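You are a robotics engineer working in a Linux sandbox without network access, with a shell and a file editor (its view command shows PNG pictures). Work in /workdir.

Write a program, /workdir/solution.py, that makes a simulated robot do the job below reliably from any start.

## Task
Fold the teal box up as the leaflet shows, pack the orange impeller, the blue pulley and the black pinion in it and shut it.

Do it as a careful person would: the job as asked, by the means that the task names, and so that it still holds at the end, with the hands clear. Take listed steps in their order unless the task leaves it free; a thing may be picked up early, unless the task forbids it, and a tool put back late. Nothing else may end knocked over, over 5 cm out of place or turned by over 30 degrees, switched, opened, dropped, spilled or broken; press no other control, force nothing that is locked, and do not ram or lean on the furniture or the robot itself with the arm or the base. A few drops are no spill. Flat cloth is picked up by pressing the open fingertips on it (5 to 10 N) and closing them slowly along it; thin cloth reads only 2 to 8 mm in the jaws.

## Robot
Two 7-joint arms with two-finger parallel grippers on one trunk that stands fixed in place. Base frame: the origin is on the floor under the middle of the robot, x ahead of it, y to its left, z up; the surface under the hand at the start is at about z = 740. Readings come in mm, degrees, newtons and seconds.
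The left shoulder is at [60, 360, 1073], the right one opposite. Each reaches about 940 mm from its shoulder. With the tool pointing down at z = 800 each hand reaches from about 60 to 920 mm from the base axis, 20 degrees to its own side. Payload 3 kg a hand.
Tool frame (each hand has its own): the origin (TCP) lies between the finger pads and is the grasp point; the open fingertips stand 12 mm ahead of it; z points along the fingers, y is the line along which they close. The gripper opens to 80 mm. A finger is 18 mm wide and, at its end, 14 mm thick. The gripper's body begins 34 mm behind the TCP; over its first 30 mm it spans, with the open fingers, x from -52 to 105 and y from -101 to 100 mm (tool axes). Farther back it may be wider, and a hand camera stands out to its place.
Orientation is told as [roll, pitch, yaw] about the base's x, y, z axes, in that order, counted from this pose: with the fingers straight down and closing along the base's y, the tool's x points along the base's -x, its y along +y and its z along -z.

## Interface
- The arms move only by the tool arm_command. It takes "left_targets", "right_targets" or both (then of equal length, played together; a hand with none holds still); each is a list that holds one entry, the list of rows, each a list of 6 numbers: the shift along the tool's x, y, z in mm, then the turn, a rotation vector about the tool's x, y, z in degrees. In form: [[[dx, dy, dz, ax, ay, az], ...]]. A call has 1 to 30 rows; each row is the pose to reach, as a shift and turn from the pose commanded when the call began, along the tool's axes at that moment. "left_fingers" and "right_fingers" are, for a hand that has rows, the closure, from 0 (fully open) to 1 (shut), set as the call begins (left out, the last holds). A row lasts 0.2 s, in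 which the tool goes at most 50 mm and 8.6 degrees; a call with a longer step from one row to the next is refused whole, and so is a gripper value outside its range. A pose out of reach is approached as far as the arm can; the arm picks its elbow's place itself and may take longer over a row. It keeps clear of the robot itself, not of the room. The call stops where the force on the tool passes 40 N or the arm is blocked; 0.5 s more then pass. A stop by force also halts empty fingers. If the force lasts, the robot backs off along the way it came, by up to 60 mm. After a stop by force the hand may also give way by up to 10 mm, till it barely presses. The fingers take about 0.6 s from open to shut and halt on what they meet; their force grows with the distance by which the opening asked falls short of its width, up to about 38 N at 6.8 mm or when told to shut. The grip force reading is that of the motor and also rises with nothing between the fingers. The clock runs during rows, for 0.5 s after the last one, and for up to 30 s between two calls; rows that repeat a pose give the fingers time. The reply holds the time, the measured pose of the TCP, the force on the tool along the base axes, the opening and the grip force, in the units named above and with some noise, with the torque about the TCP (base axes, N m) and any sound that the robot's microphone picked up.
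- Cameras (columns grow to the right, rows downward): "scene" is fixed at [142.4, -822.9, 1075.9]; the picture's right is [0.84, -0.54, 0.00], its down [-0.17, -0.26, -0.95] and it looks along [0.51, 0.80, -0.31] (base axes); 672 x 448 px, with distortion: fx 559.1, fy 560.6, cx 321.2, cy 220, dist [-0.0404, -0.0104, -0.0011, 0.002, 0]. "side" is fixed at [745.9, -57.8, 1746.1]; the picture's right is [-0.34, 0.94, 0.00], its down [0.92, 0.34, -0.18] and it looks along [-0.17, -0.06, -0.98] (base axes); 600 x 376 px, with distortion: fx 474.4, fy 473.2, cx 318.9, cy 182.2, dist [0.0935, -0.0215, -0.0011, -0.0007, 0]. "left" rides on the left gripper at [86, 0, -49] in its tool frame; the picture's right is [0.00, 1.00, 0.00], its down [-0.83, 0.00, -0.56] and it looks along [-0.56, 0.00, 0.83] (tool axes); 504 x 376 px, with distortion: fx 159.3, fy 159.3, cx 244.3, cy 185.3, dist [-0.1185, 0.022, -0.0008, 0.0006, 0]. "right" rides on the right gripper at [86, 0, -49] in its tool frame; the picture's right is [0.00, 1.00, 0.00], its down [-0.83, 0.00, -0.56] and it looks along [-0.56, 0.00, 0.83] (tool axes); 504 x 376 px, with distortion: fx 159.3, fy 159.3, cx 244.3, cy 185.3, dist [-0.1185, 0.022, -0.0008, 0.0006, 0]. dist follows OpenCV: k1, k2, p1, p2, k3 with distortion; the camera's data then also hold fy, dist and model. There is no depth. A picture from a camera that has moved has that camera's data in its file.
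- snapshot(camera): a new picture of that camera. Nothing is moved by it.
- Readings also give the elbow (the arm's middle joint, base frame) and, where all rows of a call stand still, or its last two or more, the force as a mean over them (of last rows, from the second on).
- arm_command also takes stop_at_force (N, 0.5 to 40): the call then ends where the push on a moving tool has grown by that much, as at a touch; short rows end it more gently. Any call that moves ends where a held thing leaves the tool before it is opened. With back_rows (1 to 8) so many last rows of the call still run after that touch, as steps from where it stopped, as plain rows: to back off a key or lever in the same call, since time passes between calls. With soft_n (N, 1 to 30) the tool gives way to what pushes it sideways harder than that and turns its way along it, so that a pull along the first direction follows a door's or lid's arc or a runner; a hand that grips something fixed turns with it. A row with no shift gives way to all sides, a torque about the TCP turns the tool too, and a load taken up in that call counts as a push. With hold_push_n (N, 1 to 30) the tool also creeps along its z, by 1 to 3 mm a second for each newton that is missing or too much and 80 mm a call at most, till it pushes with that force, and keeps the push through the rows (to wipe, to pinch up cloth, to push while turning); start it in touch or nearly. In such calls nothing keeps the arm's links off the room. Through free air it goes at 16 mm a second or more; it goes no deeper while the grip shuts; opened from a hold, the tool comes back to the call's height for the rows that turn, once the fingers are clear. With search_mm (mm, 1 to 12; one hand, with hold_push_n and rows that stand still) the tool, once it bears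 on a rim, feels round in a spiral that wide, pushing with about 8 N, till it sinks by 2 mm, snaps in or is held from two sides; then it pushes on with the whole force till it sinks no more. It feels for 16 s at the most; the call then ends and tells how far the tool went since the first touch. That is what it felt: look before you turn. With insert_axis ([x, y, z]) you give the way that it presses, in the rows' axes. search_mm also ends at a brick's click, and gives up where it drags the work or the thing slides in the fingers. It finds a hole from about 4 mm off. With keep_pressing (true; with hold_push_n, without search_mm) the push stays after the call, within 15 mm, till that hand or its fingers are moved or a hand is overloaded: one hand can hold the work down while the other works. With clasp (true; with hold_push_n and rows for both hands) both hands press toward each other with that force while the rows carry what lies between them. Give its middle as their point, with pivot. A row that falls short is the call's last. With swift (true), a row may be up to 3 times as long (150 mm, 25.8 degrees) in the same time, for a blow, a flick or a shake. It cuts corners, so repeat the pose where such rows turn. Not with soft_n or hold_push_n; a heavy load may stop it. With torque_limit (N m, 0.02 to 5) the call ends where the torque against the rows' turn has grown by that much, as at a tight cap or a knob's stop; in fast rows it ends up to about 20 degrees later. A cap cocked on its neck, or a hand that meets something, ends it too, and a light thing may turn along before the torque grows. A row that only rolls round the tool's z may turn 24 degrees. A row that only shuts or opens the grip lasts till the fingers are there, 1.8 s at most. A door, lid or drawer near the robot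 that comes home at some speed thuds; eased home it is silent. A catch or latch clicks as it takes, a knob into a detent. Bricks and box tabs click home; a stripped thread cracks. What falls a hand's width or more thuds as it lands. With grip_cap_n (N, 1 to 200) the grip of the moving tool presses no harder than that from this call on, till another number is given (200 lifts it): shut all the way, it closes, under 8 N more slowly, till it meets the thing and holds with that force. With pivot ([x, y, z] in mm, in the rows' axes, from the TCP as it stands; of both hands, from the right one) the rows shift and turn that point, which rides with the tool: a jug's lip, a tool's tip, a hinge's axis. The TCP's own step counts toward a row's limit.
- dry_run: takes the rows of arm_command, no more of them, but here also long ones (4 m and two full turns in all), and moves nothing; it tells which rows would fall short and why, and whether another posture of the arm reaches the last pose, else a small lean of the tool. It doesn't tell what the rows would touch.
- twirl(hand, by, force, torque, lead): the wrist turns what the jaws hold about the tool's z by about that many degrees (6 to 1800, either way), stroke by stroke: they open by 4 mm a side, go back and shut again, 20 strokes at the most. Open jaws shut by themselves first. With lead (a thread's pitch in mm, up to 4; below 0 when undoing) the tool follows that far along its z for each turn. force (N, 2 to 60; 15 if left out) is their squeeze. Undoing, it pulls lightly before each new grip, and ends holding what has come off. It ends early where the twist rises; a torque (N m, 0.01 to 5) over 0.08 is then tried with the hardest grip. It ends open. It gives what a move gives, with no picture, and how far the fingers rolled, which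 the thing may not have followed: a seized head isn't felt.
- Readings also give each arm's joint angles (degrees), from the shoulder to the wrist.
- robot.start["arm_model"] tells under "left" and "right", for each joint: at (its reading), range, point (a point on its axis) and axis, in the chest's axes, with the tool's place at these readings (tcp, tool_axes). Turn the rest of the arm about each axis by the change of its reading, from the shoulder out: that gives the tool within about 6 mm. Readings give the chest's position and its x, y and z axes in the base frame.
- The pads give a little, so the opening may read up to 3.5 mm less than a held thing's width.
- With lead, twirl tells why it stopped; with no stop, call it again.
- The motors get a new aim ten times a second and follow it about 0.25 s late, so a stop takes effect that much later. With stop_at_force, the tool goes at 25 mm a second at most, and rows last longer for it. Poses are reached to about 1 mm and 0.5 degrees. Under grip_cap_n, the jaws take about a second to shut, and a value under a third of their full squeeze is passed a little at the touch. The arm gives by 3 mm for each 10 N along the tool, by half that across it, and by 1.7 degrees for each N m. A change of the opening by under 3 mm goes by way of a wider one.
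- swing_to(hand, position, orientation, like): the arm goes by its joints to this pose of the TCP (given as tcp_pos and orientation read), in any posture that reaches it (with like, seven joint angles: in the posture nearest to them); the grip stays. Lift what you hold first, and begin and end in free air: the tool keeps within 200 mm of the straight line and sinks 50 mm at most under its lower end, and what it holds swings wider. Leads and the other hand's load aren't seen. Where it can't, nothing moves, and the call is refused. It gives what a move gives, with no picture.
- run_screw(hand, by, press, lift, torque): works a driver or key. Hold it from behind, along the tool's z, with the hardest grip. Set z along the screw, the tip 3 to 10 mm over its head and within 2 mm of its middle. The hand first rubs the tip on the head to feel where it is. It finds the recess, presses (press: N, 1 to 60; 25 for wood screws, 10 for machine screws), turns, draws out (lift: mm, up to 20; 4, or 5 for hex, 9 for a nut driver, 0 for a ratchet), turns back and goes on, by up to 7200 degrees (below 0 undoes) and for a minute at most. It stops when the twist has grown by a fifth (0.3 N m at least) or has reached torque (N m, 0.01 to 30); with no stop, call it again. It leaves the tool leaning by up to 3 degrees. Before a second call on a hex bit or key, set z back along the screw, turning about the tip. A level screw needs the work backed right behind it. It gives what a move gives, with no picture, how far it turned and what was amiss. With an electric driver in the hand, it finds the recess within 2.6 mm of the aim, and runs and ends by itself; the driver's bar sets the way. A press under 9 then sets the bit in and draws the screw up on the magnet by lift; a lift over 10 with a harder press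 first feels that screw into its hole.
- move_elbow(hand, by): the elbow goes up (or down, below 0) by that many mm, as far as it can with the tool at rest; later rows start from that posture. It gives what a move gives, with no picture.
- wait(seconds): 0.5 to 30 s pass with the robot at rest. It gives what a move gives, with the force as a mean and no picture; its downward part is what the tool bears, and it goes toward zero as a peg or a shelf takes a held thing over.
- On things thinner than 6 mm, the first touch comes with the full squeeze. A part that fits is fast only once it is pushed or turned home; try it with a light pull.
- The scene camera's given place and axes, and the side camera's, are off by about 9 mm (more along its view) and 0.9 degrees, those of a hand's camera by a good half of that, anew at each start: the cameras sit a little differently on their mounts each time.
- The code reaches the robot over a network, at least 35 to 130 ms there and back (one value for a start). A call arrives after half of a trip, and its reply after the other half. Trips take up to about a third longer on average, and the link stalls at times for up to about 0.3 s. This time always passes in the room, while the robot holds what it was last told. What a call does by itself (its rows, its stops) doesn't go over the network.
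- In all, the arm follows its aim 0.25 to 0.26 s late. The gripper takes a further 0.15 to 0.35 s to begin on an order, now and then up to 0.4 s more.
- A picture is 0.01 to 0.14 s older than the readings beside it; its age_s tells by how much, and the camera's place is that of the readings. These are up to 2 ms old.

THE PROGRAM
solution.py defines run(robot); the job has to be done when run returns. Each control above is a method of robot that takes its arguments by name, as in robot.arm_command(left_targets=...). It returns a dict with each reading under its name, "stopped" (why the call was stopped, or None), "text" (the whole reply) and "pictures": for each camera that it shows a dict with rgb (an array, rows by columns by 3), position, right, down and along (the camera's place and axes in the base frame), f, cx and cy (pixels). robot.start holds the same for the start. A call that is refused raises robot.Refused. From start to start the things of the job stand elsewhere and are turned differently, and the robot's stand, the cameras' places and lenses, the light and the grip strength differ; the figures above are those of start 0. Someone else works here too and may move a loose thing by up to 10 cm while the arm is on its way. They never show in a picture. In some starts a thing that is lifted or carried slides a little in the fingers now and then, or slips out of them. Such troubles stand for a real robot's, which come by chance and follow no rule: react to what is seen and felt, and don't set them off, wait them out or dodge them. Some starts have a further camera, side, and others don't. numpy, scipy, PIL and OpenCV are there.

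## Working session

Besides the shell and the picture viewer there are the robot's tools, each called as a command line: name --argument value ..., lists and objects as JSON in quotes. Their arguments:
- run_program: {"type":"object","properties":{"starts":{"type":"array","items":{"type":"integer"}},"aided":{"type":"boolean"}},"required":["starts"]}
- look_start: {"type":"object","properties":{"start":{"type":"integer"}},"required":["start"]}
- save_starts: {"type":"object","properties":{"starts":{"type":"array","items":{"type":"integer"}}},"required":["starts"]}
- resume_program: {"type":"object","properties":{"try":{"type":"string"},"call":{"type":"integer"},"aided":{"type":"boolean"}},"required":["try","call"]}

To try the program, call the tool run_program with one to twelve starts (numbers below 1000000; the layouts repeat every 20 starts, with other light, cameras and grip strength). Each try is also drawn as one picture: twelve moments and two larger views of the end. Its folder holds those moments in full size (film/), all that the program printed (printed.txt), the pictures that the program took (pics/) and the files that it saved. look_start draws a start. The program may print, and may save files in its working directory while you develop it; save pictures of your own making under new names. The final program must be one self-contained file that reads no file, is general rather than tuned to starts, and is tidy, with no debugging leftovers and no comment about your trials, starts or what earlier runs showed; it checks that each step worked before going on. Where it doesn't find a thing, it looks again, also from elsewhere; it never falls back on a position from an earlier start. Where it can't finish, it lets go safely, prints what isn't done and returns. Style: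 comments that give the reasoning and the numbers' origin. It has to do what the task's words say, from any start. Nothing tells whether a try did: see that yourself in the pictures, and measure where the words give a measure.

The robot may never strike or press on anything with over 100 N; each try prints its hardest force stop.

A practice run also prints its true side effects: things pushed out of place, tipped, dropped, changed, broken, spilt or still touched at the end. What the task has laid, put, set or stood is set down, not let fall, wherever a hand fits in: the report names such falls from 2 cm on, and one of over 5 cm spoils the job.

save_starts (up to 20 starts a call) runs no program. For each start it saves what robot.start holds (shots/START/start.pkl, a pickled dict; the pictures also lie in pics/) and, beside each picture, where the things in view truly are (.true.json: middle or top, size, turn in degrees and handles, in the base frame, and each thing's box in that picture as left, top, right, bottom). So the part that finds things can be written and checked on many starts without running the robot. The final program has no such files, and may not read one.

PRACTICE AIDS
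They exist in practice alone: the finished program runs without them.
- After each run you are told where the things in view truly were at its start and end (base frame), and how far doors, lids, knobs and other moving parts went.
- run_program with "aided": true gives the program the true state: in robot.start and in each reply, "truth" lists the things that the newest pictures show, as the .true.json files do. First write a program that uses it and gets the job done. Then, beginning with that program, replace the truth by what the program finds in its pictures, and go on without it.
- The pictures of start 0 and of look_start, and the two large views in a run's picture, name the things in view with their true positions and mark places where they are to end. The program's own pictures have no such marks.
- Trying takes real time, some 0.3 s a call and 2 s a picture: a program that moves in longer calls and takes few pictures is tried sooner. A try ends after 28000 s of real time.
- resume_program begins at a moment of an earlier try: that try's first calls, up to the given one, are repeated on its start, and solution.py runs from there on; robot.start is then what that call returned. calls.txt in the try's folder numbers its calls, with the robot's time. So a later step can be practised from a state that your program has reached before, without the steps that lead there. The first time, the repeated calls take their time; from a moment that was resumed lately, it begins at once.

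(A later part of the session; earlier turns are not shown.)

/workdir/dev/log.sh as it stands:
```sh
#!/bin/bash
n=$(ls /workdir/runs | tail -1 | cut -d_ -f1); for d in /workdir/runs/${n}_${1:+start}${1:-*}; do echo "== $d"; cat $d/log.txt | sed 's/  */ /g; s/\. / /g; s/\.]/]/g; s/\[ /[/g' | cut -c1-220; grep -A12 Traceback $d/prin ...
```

run_program --starts '[2,15,0]' --aided true

```text
start 2: the program ran to its end; ended at 742 s after 452 calls; force stops 0; side effects: none; picture: runs/056_start2/film.png
truly, at the start (base frame, mm): teal box middle [580.0, -120.0, 742.0], turned 170.0 degrees; orange impeller middle [476.0, 163.0, 752.0], turned 87.0 degrees; teal box inside top [580.0, -122.0, 743.0], turned 170.0 degrees; blue pulley middle [633.0, 243.0, 753.0], turned -96.0 degrees; black pinion middle [599.0, 138.0, 753.0], turned -170.0 degrees; teal box back wall middle [561.0, -231.0, 742.0], turned to -0.1 degrees (shut 90.0, open 0.0); teal box left back ear middle [667.0, -249.0, 742.0], turned to -0.0 degrees (shut 90.0, open 0.0); teal box left side middle [686.0, -138.0, 742.0], turned to -0.0 degrees (shut 90.0, open 0.0); box leaflet middle [835.0, -209.0, 873.0], turned -92.0 degrees; teal box right back ear middle [456.0, -212.0, 742.0], turned to -0.0 degrees (shut 90.0, open 0.0); teal box lid middle [543.0, -336.0, 741.0], turned to 0.1 degrees (shut 90.0, open 0.0); teal box left lid wing middle [638.0, -356.0, 741.0], turned to 0.0 degrees (shut 90.0, open 0.0); teal box right side middle [474.0, -102.0, 742.0], turned to -0.0 degrees (shut 90.0, open 0.0); teal box right lid wing middle [447.0, -323.0, 741.0], turned to 0.0 degrees (shut 90.0, open 0.0); teal box front wall middle [599.0, -10.0, 742.0], turned to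 0.0 degrees (shut 90.0, open 0.0); teal box left front ear middle [705.0, -28.0, 742.0], turned to 0.0 degrees (shut 90.0, open 0.0)
truly, at the end (base frame, mm): teal box middle [511.0, -48.0, 741.0], turned 180.0 degrees; orange impeller middle [550.0, -65.0, 755.0], turned 84.0 degrees; teal box inside top [511.0, -50.0, 743.0], turned 180.0 degrees; blue pulley middle [512.0, -5.0, 756.0], turned 173.0 degrees; black pinion middle [478.0, -62.0, 756.0], turned -95.0 degrees; teal box wall top middle [511.0, 35.0, 793.0], turned to 81.6 degrees (shut 90.0, open 0.0); teal box front wall middle [511.0, 39.0, 767.0], turned to 89.5 degrees (shut 90.0, open 0.0); teal box inner wall middle [511.0, 31.0, 768.0], turned to 97.5 degrees (shut 90.0, open 0.0); teal box lid flap middle [511.0, 28.0, 766.0], turned to 89.0 degrees (shut 90.0, open 0.0); teal box right front ear middle [459.0, 35.0, 767.0], turned to 89.6 degrees (shut 90.0, open 0.0); teal box left front ear middle [564.0, 35.0, 767.0], turned to 89.6 degrees (shut 90.0, open 0.0); teal box back wall middle [511.0, -135.0, 767.0], turned to 90.6 degrees (shut 90.0, open 0.0); teal box lid middle [511.0, -53.0, 790.0], turned to 91.4 degrees (shut 90.0, open 0.0); teal box left back ear middle [564.0, -130.0, 767.0], turned to 93.0 degrees (shut 90.0, open 0.0); teal box right lid wing middle [435.0, -50.0, 770.0], turned to 92.4 degrees (shut 90.0, open 0.0); teal box left lid wing middle [589.0, -50.0, 770.0], turned to 87.9 degrees (shut 90.0, open 0.0)
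truly, parts that move: teal box back wall turns from 90 (shut) to 0 (open) degrees: -0.1 at the start, -0.3 to 90.6 on the way, 90.6 at the end; teal box left back ear turns from 90 (shut) to 0 (open) degrees: -0 at the start, -26.5 to 172 on the way, 93 at the end; teal box left side turns from 90 (shut) to 0 (open) degrees: -0 at the start, -0 to 146.4 on the way, 89.5 at the end; teal box right back ear turns from 90 (shut) to 0 (open) degrees: -0 at the start, -36.5 to 172 on the way, 93.8 at the end; teal box lid turns from 90 (shut) to 0 (open) degrees: 0.1 at the start, -1.3 to 91.4 on the way, 91.4 at the end; teal box left lid wing turns from 90 (shut) to 0 (open) degrees: 0 at the start, 0 to 90.1 on the way, 87.9 at the end; teal box right side turns from 90 (shut) to 0 (open) degrees: -0 at the start, -0 to 149.5 on the way, 88.8 at the end; teal box right lid wing turns from 90 (shut) to 0 (open) degrees: 0 at the start, 0 to 172 on the way, 92.4 at the end
ALL STEPS DONE

start 15: the program ran to its end; ended at 82 s after 47 calls; force stops 0; side effects: none; picture: runs/056_start15/film.png
truly, at the start (base frame, mm): teal box middle [534.0, -124.0, 742.0], turned 174.0 degrees; orange impeller middle [431.0, 88.0, 752.0], turned -19.0 degrees; teal box inside top [534.0, -126.0, 743.0], turned 174.0 degrees; blue pulley middle [701.0, 48.0, 753.0], turned 83.0 degrees; black pinion middle [683.0, -52.0, 755.0], turned 173.0 degrees; teal box back wall middle [523.0, -236.0, 742.0], turned to -0.0 degrees (shut 90.0, open 0.0); teal box left back ear middle [629.0, -246.0, 742.0], turned to 0.0 degrees (shut 90.0, open 0.0); teal box left side middle [641.0, -135.0, 741.0], turned to -0.0 degrees (shut 90.0, open 0.0); teal box lid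 middle [512.0, -342.0, 742.0], turned to 0.0 degrees (shut 90.0, open 0.0); teal box left lid wing middle [608.0, -356.0, 742.0], turned to -0.0 degrees (shut 90.0, open 0.0); teal box right back ear middle [416.0, -225.0, 742.0], turned to 0.0 degrees (shut 90.0, open 0.0); teal box right side middle [427.0, -113.0, 742.0], turned to 0.0 degrees (shut 90.0, open 0.0); box leaflet middle [809.0, -328.0, 873.0], turned -99.0 degrees; teal box right lid wing middle [415.0, -336.0, 741.0], turned to 0.0 degrees (shut 90.0, open 0.0); teal box front wall middle [545.0, -13.0, 742.0], turned to 0.0 degrees (shut 90.0, open 0.0); teal box left front ear middle [652.0, -23.0, 741.0], turned to 0.0 degrees (shut 90.0, open 0.0)
truly, at the end (base frame, mm): teal box middle [534.0, -125.0, 742.0], turned 174.0 degrees; orange impeller middle [651.0, 112.0, 752.0], turned -19.0 degrees; teal box inside top [534.0, -126.0, 743.0], turned 174.0 degrees; blue pulley middle [718.0, 73.0, 753.0], turned 80.0 degrees; black pinion middle [750.0, -40.0, 753.0], turned 114.0 degrees; teal box left front ear middle [652.0, -24.0, 742.0], turned to 0.0 degrees (shut 90.0, open 0.0); teal box left side middle [641.0, -136.0, 742.0], turned to -0.0 degrees (shut 90.0, open 0.0); teal box lid middle [511.0, -343.0, 741.0], turned to 0.0 degrees (shut 90.0, open 0.0); teal box lid flap middle [501.0, -445.0, 741.0], turned to 0.0 degrees (shut 90.0, open 0.0); teal box left lid wing middle [607.0, -356.0, 742.0], turned to 0.0 degrees (shut 90.0, open 0.0); teal box right lid wing middle [415.0, -336.0, 741.0], turned to 0.0 degrees (shut 90.0, open 0.0); teal box front wall middle [545.0, -13.0, 742.0], turned to 0.0 degrees (shut 90.0, open 0.0); teal box back wall middle [522.0, -236.0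, 742.0], turned to -0.0 degrees (shut 90.0, open 0.0); teal box wall top middle [548.0, 16.0, 742.0], turned to -0.0 degrees (shut 90.0, open 0.0); teal box inner wall middle [551.0, 44.0, 742.0], turned to -0.0 degrees (shut 90.0, open 0.0); teal box left back ear middle [629.0, -247.0, 742.0], turned to 0.0 degrees (shut 90.0, open 0.0)
truly, parts that move: teal box back wall turns from 90 (shut) to 0 (open) degrees: -0 at the start, -0 to -0 on the way, -0 at the end; teal box left back ear turns from 90 (shut) to 0 (open) degrees: 0 at the start, 0 to 0 on the way, 0 at the end; teal box left side turns from 90 (shut) to 0 (open) degrees: -0 at the start, -0 to -0 on the way, -0 at the end; teal box lid turns from 90 (shut) to 0 (open) degrees: 0 at the start, 0 to 0 on the way, 0 at the end; teal box left lid wing turns from 90 (shut) to 0 (open) degrees: -0 at the start, -0 to -0 on the way, 0 at the end; teal box right back ear turns from 90 (shut) to 0 (open) degrees: 0 at the start, 0 to 0 on the way, 0 at the end; teal box right side turns from 90 (shut) to 0 (open) degrees: 0 at the start, 0 to 0 on the way, 0 at the end; teal box right lid wing turns from 90 (shut) to 0 (open) degrees: 0 at the start, 0 to 0 on the way, 0 at the end
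Trying to fold the near side: a pose is out of reach
FAILED fold the near side

start 0: the program ran to its end; ended at 117 s after 67 calls; force stops 0; side effects: none; picture: runs/056_start0/film.png
truly, at the start (base frame, mm): teal box middle [643.0, -149.0, 741.0], turned 155.0 degrees; orange impeller middle [558.0, 134.0, 752.0], turned -69.0 degrees; teal box inside top [643.0, -150.0, 743.0], turned 155.0 degrees; blue pulley middle [665.0, 211.0, 753.0], turned 180.0 degrees; black pinion middle [635.0, 109.0, 753.0], turned -95.0 degrees; teal box back wall middle [596.0, -251.0, 741.0], turned to -0.0 degrees (shut 90.0, open 0.0); teal box lid middle [551.0, -348.0, 741.0], turned to 0.0 degrees (shut 90.0, open 0.0); teal box left lid wing middle [638.0, -392.0, 741.0], turned to 0.0 degrees (shut 90.0, open 0.0); teal box left back ear middle [693.0, -295.0, 741.0], turned to 0.0 degrees (shut 90.0, open 0.0); teal box right lid wing middle [462.0, -310.0, 741.0], turned to 0.0 degrees (shut 90.0, open 0.0); teal box right back ear middle [499.0, -205.0, 741.0], turned to 0.0 degrees (shut 90.0, open 0.0); teal box lid flap middle [508.0, -441.0, 741.0], turned to 0.0 degrees (shut 90.0, open 0.0); teal box left side middle [740.0, -194.0, 741.0], turned to -0.0 degrees (shut 90.0, open 0.0); teal box right side middle [546.0, -104.0, 741.0], turned to -0.0 degrees (shut 90.0, open 0.0); teal box inner wall middle [715.0, 5.0, 741.0], turned to -0.0 degrees (shut 90.0, open 0.0); teal box right front ear middle [593.0, -2.0, 741.0], turned to -0.0 degrees (shut 90.0, open 0.0)
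truly, at the end (base frame, mm): teal box middle [649.0, -152.0, 742.0], turned 153.0 degrees; orange impeller middle [609.0, 258.0, 752.0], turned -71.0 degrees; teal box inside top [648.0, -154.0, 743.0], turned 153.0 degrees; blue pulley middle [665.0, 211.0, 753.0], turned 180.0 degrees; black pinion middle [711.0, 144.0, 753.0], turned -95.0 degrees; teal box right front ear middle [614.0, -10.0, 765.0], turned to -15.8 degrees (shut 90.0, open 0.0); teal box lid flap middle [504.0, -440.0, 741.0], turned to -0.0 degrees (shut 90.0, open 0.0); teal box lid middle [550.0, -348.0, 741.0], turned to 0.0 degrees (shut 90.0, open 0.0); teal box left lid wing middle [635.0, -395.0, 742.0], turned to 0.0 degrees (shut 90.0, open 0.0); teal box right lid wing middle [462.0, -307.0, 742.0], turned to 0.0 degrees (shut 90.0, open 0.0); teal box right side middle [571.0, -113.0, 767.0], turned to 77.5 degrees (shut 90.0, open 0.0); teal box back wall middle [598.0, -253.0, 742.0], turned to -0.0 degrees (shut 90.0, open 0.0); teal box right back ear middle [515.0, -209.0, 765.0], turned to -15.8 degrees (shut 90.0, open 0.0); teal box wall top middle [713.0, -26.0, 742.0], turned to -0.0 degrees (shut 90.0, open 0.0); teal box front wall middle [700.0, -52.0, 742.0], turned to 0.1 degrees (shut 90.0, open 0.0); teal box inner wall middle [725.0, -1.0, 742.0], turned to -0.0 degrees (shut 90.0, open 0.0)
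truly, parts that move: teal box back wall turns from 90 (shut) to 0 (open) degrees: -0 at the start, -0 to -0 on the way, -0 at the end; teal box lid turns from 90 (shut) to 0 (open) degrees: 0 at the start, 0 to 0 on the way, 0 at the end; teal box left lid wing turns from 90 (shut) to 0 (open) degrees: 0 at the start, 0 to 0 on the way, 0 at the end; teal box left back ear turns from 90 (shut) to 0 (open) degrees: 0 at the start, 0 to 0.1 on the way, 0.1 at the end; teal box right lid wing turns from 90 (shut) to 0 (open) degrees: 0 at the start, 0 to 0 on the way, 0 at the end; teal box right back ear turns from 90 (shut) to 0 (open) degrees: 0 at the start, -33.2 to 0.1 on the way, -15.8 at the end; teal box lid flap turns from 90 (shut) to 0 (open) degrees: 0 at the start, 0 to 0 on the way, -0 at the end; teal box left side turns from 90 (shut) to 0 (open) degrees: -0 at the start, -0 to 0.1 on the way, 0.1 at the end
Trying to fold the near side: the near side doesn't stand
FAILED fold the near side
```

```bash
cd /workdir; ls runs | tail -3; bash dev/log.sh
```

```text
056_start0
056_start15
056_start2
== /workdir/runs/056_start0
#0 find the blank and the parts call 0 t=0
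#1 fold the near side call 9 t=12
 aside impeller [557 135 740]
 to [604 256 740]
 aside pinion [636 109 740]
 to [712 144 740]
 room 10 45 0
 look 46 644,-147,155 mv0 err 1,2,0 n 150 | 
 look 55 651,-151,154 mv7 err 0,1,-0 n 96 ns~12 | 
 look 65 650,-151,153 mv1 err -0,1,0 n 343 ns~58 | 
!! [65] Trying to fold the near side: the near side doesn't stand
end 67 116.5
== /workdir/runs/056_start15
#0 find the blank and the parts call 0 t=0
#1 fold the near side call 9 t=12
 aside impeller [434 91 740]
 to [648 112 740]
 aside pulley [703 47 740]
 to [720 68 740]
 aside pinion [686 -54 740]
 :: 43 left hand out of reach, approached as far as the arm can: row 9 (row 9: the arm is stretched; short by 4.0 mm and 2.0 degrees)
!! [43] Trying to fold the near side: a pose is out of reach
end 47 81.6
== /workdir/runs/056_start2
#0 find the blank and the parts call 0 t=0
#1 fold the near side call 9 t=12
 aside impeller [478 163 740]
 to [412 188 740]
 aside pinion [601 137 740]
 to [620 168 740]
 look 54 588,-121,169 mv7 err 1,1,-0 n 95 ns~14 | 
 look 64 588,-120,169 mv1 err 1,2,-0 n 317 ns~77 | 
 look 66 587,-120,169 mv0 err 1,2,-0 n 341 nfe~-18 nbe~-18 | 
#2 fold the far side call 66 t=111
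 look 69 587,-120,169 mv0 err 1,2,-0 n 344 | 
 look 72 588,-119,169 mv0 err 1,3,-0 n 298 | 
 look 104 491,-52,182 mv2 err 2,-0,-0 n 83 fs~15 | 
 look 114 491,-50,182 mv2 err 1,2,-0 n 353 fs~76 | 
 look 116 491,-50,182 mv0 err 1,2,-0 n 366 ffe~-9 fbe~-9 | 
#3 fold the near back ear call 116 t=188
 look 119 491,-50,182 mv0 err 1,2,-0 n 365 | 
 look 140 493,-50,181 mv2 err 1,1,0 n 283 nbe~93 ns~78 | 
#4 fold the far back ear call 140 t=225
 look 165 495,-49,181 mv2 err 1,2,0 n 284 fbe~93 fs~77 | 
#5 fold the near front ear call 165 t=264
 look 168 495,-49,181 mv0 err 1,2,0 n 283 | 
 look 189 497,-50,181 mv1 err 1,2,0 n 290 nfe~125 ns~79 | 
#6 fold the far front ear call 189 t=298
 look 192 497,-50,181 mv0 err 1,2,0 n 288 | 
 look 213 498,-49,181 mv2 err 1,2,-0 n 301 ffe~114 fs~78 | 
#7 fold the front call 213 t=332
 look 236 498,-51,181 mv2 err 1,1,-0 n 229 fw~77 wt~4 iw~8 | 
 heard 244 click, click
 look 253 498,-49,181 mv2 err 1,2,-0 n 288 fw~94 | 
#8 fold the near wing call 253 t=409
 look 256 498,-49,181 mv0 err 1,2,-0 n 282 | 
 look 261 498,-49,181 mv0 err 1,2,-0 n 320 | 
 look 267 498,-48,181 mv1 err 1,3,-0 n 195 | 
 look 276 510,-49,179 mv12 err 1,3,0 n 120 nw~17 | 
 look 286 508,-50,179 mv3 err 2,2,0 n 375 nw~93 | 
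#9 fold the far wing call 286 t=464
 look 289 507,-50,179 mv1 err 1,2,0 n 382 | 
 look 293 507,-50,179 mv0 err 1,2,0 n 305 | 
 look 299 508,-51,179 mv2 err 1,2,0 n 184 | 
 look 308 509,-52,179 mv1 err 1,2,-0 n 98 fw~23 | 
 look 318 509,-51,179 mv1 err 1,2,-0 n 367 fw~44 | 
#10 fold the flap call 318 t=516
 look 321 509,-51,179 mv0 err 1,2,-0 n 368 | 
 look 332 511,-53,179 mv2 err 2,2,-0 n 188 | 
 look 341 511,-54,179 mv1 err 2,1,-0 n 117 flap~25 | 
 look 351 510,-52,179 mv2 err 1,2,-0 n 352 flap~438 | 
#11 raise the lid call 351 t=571
 look 354 510,-51,179 mv1 err 1,3,-0 n 367 | 
 look 376 511,-53,179 mv3 err 1,1,0 n 324 bw~16 lid~-2 | 
#12 pack the impeller call 376 t=610
#13 pack the pinion call 391 t=635
#14 pack the pulley call 406 t=660
#15 shut the lid call 421 t=692
 look 424 511,-53,179 mv0 err 1,1,0 n 296 bw~16 lid~-2 | 
 look 434 511,-53,179 mv0 err 1,2,0 n 220 | 
 look 444 511,-54,179 mv1 err 0,2,0 n 127 lid~73 | 
 look 452 512,-47,180 mv7 err 1,1,-0 n 365 bw~92 lid~87 | 
end 452 741.4
```

```bash
cd /workdir; ls; ls src dev; wc -l src/*
```

```text
dev
log.txt
pics
runs
shots
solution.py
src
start0
verbose.txt
dev:
D.pkl
b.sh
build.sh
cl.py
cl2.py
cl3.py
col.py
e1.py
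e2.py
e3.py
e4.py
e5.py
e6.py
e7.py
e8.py
e9.py
e_wings.py
hooks.py
kin.py
lay.py
lib.py
lib2.py
log.sh
mk.sh
mont.py
rect0.py
rect1.py
s1.py
t1.py
t2.py
t3.py
t4.py
t5.py
t6.py
t7.py
t8.py
t9.py
tail.py
tr.py
tv.py
v
vb.sh
vl.py

src:
a_geo.py
b_see.py
c_arm.py
d_work.py
e_job.py
  152 src/a_geo.py
  241 src/b_see.py
  194 src/c_arm.py
  174 src/d_work.py
  513 src/e_job.py
 1274 total
```

```bash
cd /workdir; cat src/a_geo.py src/b_see.py
```

```text
"""Fold the teal mailer box, pack the impeller, the pulley and the pinion, and shut it.

The program keeps a model of the box (its place and the angle of each crease) and fits it to the
hand cameras' pictures after each step. All hand poses are laid out in the box's frame: the origin
is on the table under the middle of the floor, X points to the side nearer the robot, Y to the lid.
The left hand works from the front (-Y), the right hand from the lid's end. Units: mm, degrees, N.
"""
from contextlib import suppress
from functools import partial
from itertools import product

import cv2
import numpy as np
from scipy.ndimage import maximum_filter1d
from scipy.optimize import least_squares
from scipy.spatial.transform import Rotation

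X, Y, Z = np.eye(3)
HANDS = ("left", "right")
TABLE = 740.0
PARTS = {"impeller": 52.0, "pinion": 52.0, "pulley": 46.0}  # diameters; none is over 27 high


class Fault(Exception):
    """A step did not go as it should."""


# ---------------------------------------------------------------- geometry

def vec(*values):
    return np.array(values, float)


def cos(degrees):
    return np.cos(np.radians(degrees))


def sin(degrees):
    return np.sin(np.radians(degrees))


def turn(axis, degrees):
    return cv2.Rodrigues(axis * np.radians(degrees))[0]


class Pose:
    """A place p and an attitude R. `a @ b` chains poses or carries points; `a + v` shifts."""

    def __init__(self, p=(0, 0, 0), R=np.eye(3)):
        self.p, self.R = vec(*p), R

    def __matmul__(self, other):
        if isinstance(other, Pose):
            return Pose(self @ other.p, self.R @ other.R)
        return np.asarray(other) @ self.R.T + self.p

    def __add__(self, shift):
        return Pose(self.p + shift, self.R)

    def inverse(self):
        return Pose(-self.p @ self.R, self.R.T)

    def at_height(self, z):
        return Pose((*self.p[:2], z), self.R)


def about(point, axis, degrees):
    R = turn(axis, degrees)
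    return Pose(point - R @ point, R)


def on_table(x, y, yaw):
    return Pose((x, y, TABLE), turn(Z, yaw))


# ---------------------------------------------------------------- the box

CARD = 3.0


class Panel:
    """A stiff piece of the blank, as it lies flat. Its crease runs through the card's middle."""

    def __init__(self, parent, out, crease, outline):
        self.parent, self.out, self.outline = parent, out, vec(*outline)
        self.hinge = out * crease + Z * CARD / 2
        self.axis = np.cross(out, Z)
        self.length = (self.outline @ out[:2]).max() - crease


def mirrored(*half):
    return [*half, *[(-x, y) for x, y in half[::-1]]]


def blank():
    """The panels, with the blank's measures as read off pictures taken from above."""
    tabs = (76, -193), (61, -193), (61, -196), (28, -196), (28, -193)
    panels = {
        "floor": Panel(None, Y, 0, mirrored((81.5, -86.5), (81.5, 86.4))),
        "front wall": Panel("floor", -Y, 86.5, mirrored((83, -86.5), (83, -139.3))),
        "wall top": Panel("front wall", -Y, 137.8, mirrored((78.9, -137.8), (78.9, -144.3))),
        "inner wall": Panel("wall top", -Y, 144.3, mirrored((78.9, -144.3), *tabs)),
        "back wall": Panel("floor", Y, 86.4, mirrored((81.5, 86.4), (81.5, 137.6))),
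        "lid": Panel("back wall", Y, 137.6, mirrored((78, 137.6), (78, 302.3))),
        "flap": Panel("lid", Y, 300.5, mirrored((72.3, 300.5), (61, 344.6))),
    }
    side = (81.5, -84.7), (132.6, -84.7), (132.6, 84.7), (81.5, 84.7)
    ear = (84.8, 83.2), (130.7, 83.2), (130.7, 121.5), (121, 142.8), (84.8, 142.8)
    wing = (77.1, 144.5), (89, 148.3), (97, 155), (108.4, 169.6), (120.2, 193), (120.2, 279), (77.1, 294.5)
    for name, sx in (("near", 1), ("far", -1)):
        panels[f"{name} side"] = Panel("floor", sx * X, 81.5, vec(*side) * (sx, 1))
        panels[f"{name} wing"] = Panel("lid", sx * X, 77.1, vec(*wing) * (sx, 1))
        for end, sy in (("front", -1), ("back", 1)):
            panels[f"{name} {end} ear"] = Panel(f"{name} side", sy * Y, 83.2, vec(*ear) * (sx, sy))
    return panels


PANELS = blank()
BLANK = [(-135, 135, -145, 145), (-80, 80, -197, 0), (-122, 122, 0, 346)]  # rectangles round it


def frames(state):
    """Where each panel's flat outline has gone, in the box's frame, for these crease angles."""
    moved = {"floor": Pose()}
    for name, panel in PANELS.items():
        if panel.parent:
            moved[name] = moved[panel.parent] @ about(panel.hinge, panel.axis, state[name])
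    return moved


def box_pose(state):
    return on_table(state["x"], state["y"], state["yaw"])


def rim_points(outline):
    """Points every 5 mm round an outline."""
    flat = np.vstack([np.linspace(a, b, int(np.linalg.norm(b - a) / 5) + 1, endpoint=False)
                      for a, b in zip(outline, np.roll(outline, -1, axis=0))])
    return np.c_[flat, np.zeros(len(flat))]


RIMS = {name: rim_points(panel.outline) for name, panel in PANELS.items()}
RIM_ENDS = np.cumsum([len(rim) for rim in RIMS.values()])[:-1]


def rims(state, eyes):
    """For each eye, all rim points in the base frame. The card's cut edge is dark, so the teal
    ends at the rim of the face that is turned to the eye."""
    box = box_pose(state)
    placed = [(box @ moved, RIMS[name]) for name, moved in frames(state).items()]
    return [np.vstack([pose @ (rim + Z * CARD * ((eye - pose.p) @ pose.R[:, 2] > CARD / 2))
                       for pose, rim in placed]) for eye in eyes]

# ---------------------------------------------------------------- seeing

# A hand camera sits about 5 mm and 0.5 degrees off its given place. The six errors of each are
# part of the state (shifts, then turns, in the camera's axes), with these spreads.
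MOUNTS = {f"{hand} {i}": 6.0 if i < 3 else 0.8 for hand in HANDS for i in range(6)}
PLACE = {"x": 20.0, "y": 20.0, "yaw": 6.0}


def chroma(rgb):
    """Red and blue against green. Unlike brightness, these ratios hold in shade."""
    r, g, b = cv2.split(rgb)
    return (r - g) / (r + g + 6), (b - g) / (b + g + 6)


def colour_gains(picture):
    """The gains that undo a camera's cast: they give the table's wood its usual red and blue."""
    rgb = cv2.blur(picture["rgb"][:200].astype(np.float32), (5, 5))
    red, blue = chroma(rgb)
    wood = rgb[(blue < -0.05) & (red > -0.03) & (red < 0.22)]
    if len(wood) < 1000:
        return vec(1, 1, 1)
    return vec(1.18, 1, 0.75) / np.median(wood / wood[:, 1:2], axis=0)


class View:
    """One hand camera picture, sorted by colour."""

    def __init__(self, hand, picture, gains):
        self.hand = hand
        self.given = Pose(picture["position"],
                          vec(picture["right"], picture["down"], picture["along"]).T)
        self.focal = vec(picture["f"], picture["fy"])
        self.centre = vec(picture["cx"], picture["cy"])
        self.distortion = picture["dist"]
        rgb = cv2.GaussianBlur((picture["rgb"] * gains).astype(np.float32), (0, 0), 0.7)
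        rgb[265:] = 0  # the gripper's own body
        self.contrast = rgb[..., 1] - rgb[..., 0]
        # (red, blue) is about (-0.31, 0) on the card, (0.08, -0.14) on the table, (0.32, -0.35) on
        # the impeller, (-0.2, 0.22) on the pulley and (0, 0) on the pinion and the robot; the
        # limits lie between these.
        red, blue = chroma(rgb)
        self.teal = (red < -0.15) & (blue < 0.11)
        self.wood = (blue < -0.085) & (red > 0.02) & (red < 0.16)
        # The floor has the same hue as the table, but is half as bright.
        self.table = self.wood & (rgb[..., 1] > 0.65 * np.percentile(rgb[..., 1] * self.wood, 95))
        self.colour = {"impeller": red >= 0.16, "pulley": blue >= 0.1,
                       "pinion": (abs(red) < 0.08) & (abs(blue - 0.015) < 0.085) & (rgb[..., 1] > 0)}

    def camera(self, state):
        error = vec(*(state[f"{self.hand} {i}"] for i in range(6)))
        return self.given @ Pose(error[:3], turn(error[3:], 1))

    def project(self, state, points):
        """Pixels of base frame points. What lies behind the camera lands far outside."""
        local = self.camera(state).inverse() @ points
        depth = np.maximum(local[..., 2], np.hypot(local[..., 0], local[..., 1]) / 3 + 1e-6)
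        x, y = local[..., 0] / depth, local[..., 1] / depth
        k1, k2, p1, p2, k3 = self.distortion
        r2 = x * x + y * y
        radial = 1 + r2 * (k1 + r2 * (k2 + r2 * k3))
        return np.stack([x * radial + 2 * p1 * x * y + p2 * (r2 + 2 * x * x),
                         y * radial + 2 * p2 * x * y + p1 * (r2 + 2 * y * y)],
                        axis=-1) * self.focal + self.centre

    def outline(self, state):
        return self.project(state, rims(state, [self.given.p])[0])

    def silhouette(self, pixels, zoom=1):
        mask = np.zeros(np.multiply(self.teal.shape, zoom), np.uint8)
        for rim in np.split(np.round(((pixels + 0.5) * zoom - 0.5) * 16).astype(np.int32), RIM_ENDS):
            cv2.fillPoly(mask, [rim], 1, shift=4)
        return mask

    def edges(self, state, reach):
        """Pair the model's outline with card-to-table edges up to `reach` pixels from it.

        Gives the rim points' numbers, their outward normals in the picture, and how far along
        its normal each edge lies. An edge against anything but wood may be the robot's.
        """
        points, normals = self.outline(state), []
        for rim in np.split(points, RIM_ENDS):
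            ahead = np.roll(rim, -1, axis=0) - np.roll(rim, 1, axis=0)
            sense = np.sign(cv2.contourArea(rim.astype(np.float32), True))
            normals.append(sense * ahead[:, ::-1] * (1, -1))
        normals = np.vstack(normals)
        normals /= np.linalg.norm(normals, axis=1, keepdims=True) + 1e-9
        beyond = (points + normals * vec(1.5, 4)[:, None, None]) * 2 + 0.5
        bare = ~sample(self.silhouette(points, 2), beyond).any(axis=0)
        steps = np.arange(-reach - 3, reach + 3.1, 0.5)
        lines = points[:, None] + normals[:, None] * steps[:, None]
        profile = sample(self.contrast, lines, cv2.INTER_LINEAR)
        slope = profile[:, 4:-8] - profile[:, 8:-4]
        valid = sample(self.teal, lines)[:, :-12] * sample(self.wood, lines)[:, 12:]
        best = (slope * valid).argmax(axis=1)
        found = np.flatnonzero(bare & valid.any(axis=1))
        # The edge is the middle of the slope round its steepest place; the blur of the dark cut
        # edge takes 0.3 pixels off the card.
        weight = np.maximum(slope, 0) ** 2 * (abs(np.arange(slope.shape[1]) - best[:, None]) <= 4)
        offset = weight @ steps[6:-6] / (weight.sum(axis=1) + 1e-9) + 0.3
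        return found, normals[found], ((points * normals).sum(axis=1) + offset)[found]

    def mismatch(self, state):
        """Pixels that show table where the model has card, or card where it has none."""
        model = self.silhouette(self.outline(state)) > 0
        return np.count_nonzero(model & self.wood) + np.count_nonzero(self.teal & ~model)


def sample(image, pixels, method=cv2.INTER_NEAREST):
    return cv2.remap(np.asarray(image, np.float32), pixels.astype(np.float32), None, method)


def search(views, state, free):
    """Coarse fit: step each free value for as long as that lessens the mismatch."""
    best = sum(view.mismatch(state) for view in views)
    for share in (1, 0.5, 0.2):
        improved = True
        while improved:
            improved = False
            for name, sign in product(free, (1, -1)):
                trial = {**state, name: state[name] + sign * share * free[name]}
                cost = sum(view.mismatch(trial) for view in views)
                if cost < best - 20:
                    state, best, improved = trial, cost, True
    return state


def fit(views, state, free):
    """Fine fit of the free values (name: spread) to the edges. Also gives how many edges agree."""
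    spread = vec(*free.values())
    first = values = vec(*(state[name] for name in free))

    def errors(trial_values, pairs):
        trial = {**state, **dict(zip(free, trial_values))}
        off = [(view.project(trial, points[found]) * normals).sum(axis=1) - target
               for view, points, (found, normals, target)
               in zip(views, rims(trial, [view.given.p for view in views]), pairs)]
        return np.concatenate([*off, (trial_values - first) / spread])

    for reach in (12, 6, 3, 3):
        pairs = [view.edges(state, reach) for view in views]
        result = least_squares(errors, values, x_scale=spread, loss="cauchy", f_scale=reach / 4,
                               max_nfev=10, args=(pairs,))
        values = result.x
        state = {**state, **dict(zip(free, values))}
    return state, np.count_nonzero(abs(result.fun[:-len(free)]) < 1)


# The table is mapped in cells of 4 mm; rows run along the base's x, columns along its y.
CELL = 4.0
GRID = np.stack(np.meshgrid(np.arange(200, 1050, CELL), np.arange(-900, 600, CELL), [TABLE],
                            indexing="ij"), axis=-1)[:, :, 0]


def cells(points):
    """Column and row of base frame points in the map."""
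    return np.round((points - GRID[0, 0])[..., 1::-1] / CELL).astype(np.int32)


def count(views, state, mask, height=0.0):
    """For each cell, in how many views mask(view) holds that high over the table."""
    return sum(sample(mask(view), view.project(state, GRID + height * Z)) for view in views)


def overlap(area, shape):
    """For each cell, the share of a shape, centred there, that lies in the area."""
    return cv2.filter2D(np.float32(area), -1, np.float32(shape) / np.sum(shape),
                        borderType=cv2.BORDER_CONSTANT)


def ring(inner, outer):
    radius = np.hypot(*np.mgrid[-15:16, -15:16]) * CELL
    return (radius >= inner) & (radius <= outer)


def distance_to(point):
    return np.linalg.norm((GRID - point)[..., :2], axis=-1)


def best_cell(score):
    return np.unravel_index(score.argmax(), score.shape)


def find_blank(views, state):
    """The flat blank's rough place: its outline is tried everywhere on the map, at every turn."""
    votes = np.clip(count(views, state, lambda view: view.teal * 1.0 - view.wood), -1, 1)
    best = (-np.inf,)
    for yaw in range(0, 360, 4):
        shape = np.zeros((191, 191), np.uint8)
        for panel in PANELS.values():
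            corners = panel.outline @ turn(Z, yaw)[:2, :2].T / CELL + 95
            cv2.fillPoly(shape, [np.round(corners[:, ::-1]).astype(np.int32)], 1)
        score = overlap(votes, shape)
        best = max(best, (score.max(), *GRID[best_cell(score)][:2], yaw))
    return {**state, "x": best[1], "y": best[2], "yaw": best[3]} if best[0] > 0.55 else None


def find_part(views, state, name, near, within):
    """Where a part stands, or None: a disc of its colour at half its height, with ground round it.

    Other things have these colours too, but are larger, or farther from where the part belongs.
    """
    ground = count(views, state, lambda view: view.wood | view.teal, 11) > 0
    coloured = {part: (count(views, state, lambda view: view.colour[part], 11) > 0) & ~ground
                for part in PARTS}
    others = np.any([coloured[part] for part in PARTS if part not in (name, "pinion")], axis=0)
    score = overlap(coloured[name], ring(0, 17)) * overlap(ground | others, ring(36, 46))
    score *= distance_to(near) < within
    cell = best_cell(score - distance_to(near) / 1000)
    if score[cell] < 0.6:
        return None
    place = GRID[cell]
    for _ in range(3):
        place = GRID[coloured[name] & (distance_to(place) < 34)].mean(axis=0)
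    return place


def cover(pose, zone):
    """The cells under a zone, a list of rectangles (X from, X to, Y from, Y to) in a frame."""
    mask = np.zeros(GRID.shape[:2], np.uint8)
    for x0, x1, y0, y1 in zone:
        cv2.fillPoly(mask, [cells(pose @ vec((x0, y0, 0), (x1, y0, 0), (x1, y1, 0), (x0, y1, 0)))], 1)
    return mask > 0


def distance_from(area):
    return CELL * cv2.distanceTransform(np.uint8(~area), cv2.DIST_L2, 5)


def map_table(views, state, parts):
    """The cells that are free for the job, and those where something else stands on the table."""
    wood = np.uint8(count(views, state, lambda view: view.table) > 0)
    _, islands, sizes, _ = cv2.connectedComponentsWithStats(
        cv2.morphologyEx(wood, cv2.MORPH_OPEN, np.ones((5, 5))))
    wood = np.uint8(np.isin(islands, np.flatnonzero(sizes[:, cv2.CC_STAT_AREA] > 500)[1:]))
    top = cv2.fillConvexPoly(0 * wood, cv2.convexHull(cv2.findNonZero(wood)), 1)
    free = wood | cover(box_pose(state), BLANK)
    for place in parts:
        free |= distance_to(place) < 38
    taken = cv2.morphologyEx(top & (1 - free), cv2.MORPH_OPEN, np.ones((5, 5)))
    return top > taken, taken > 0
```

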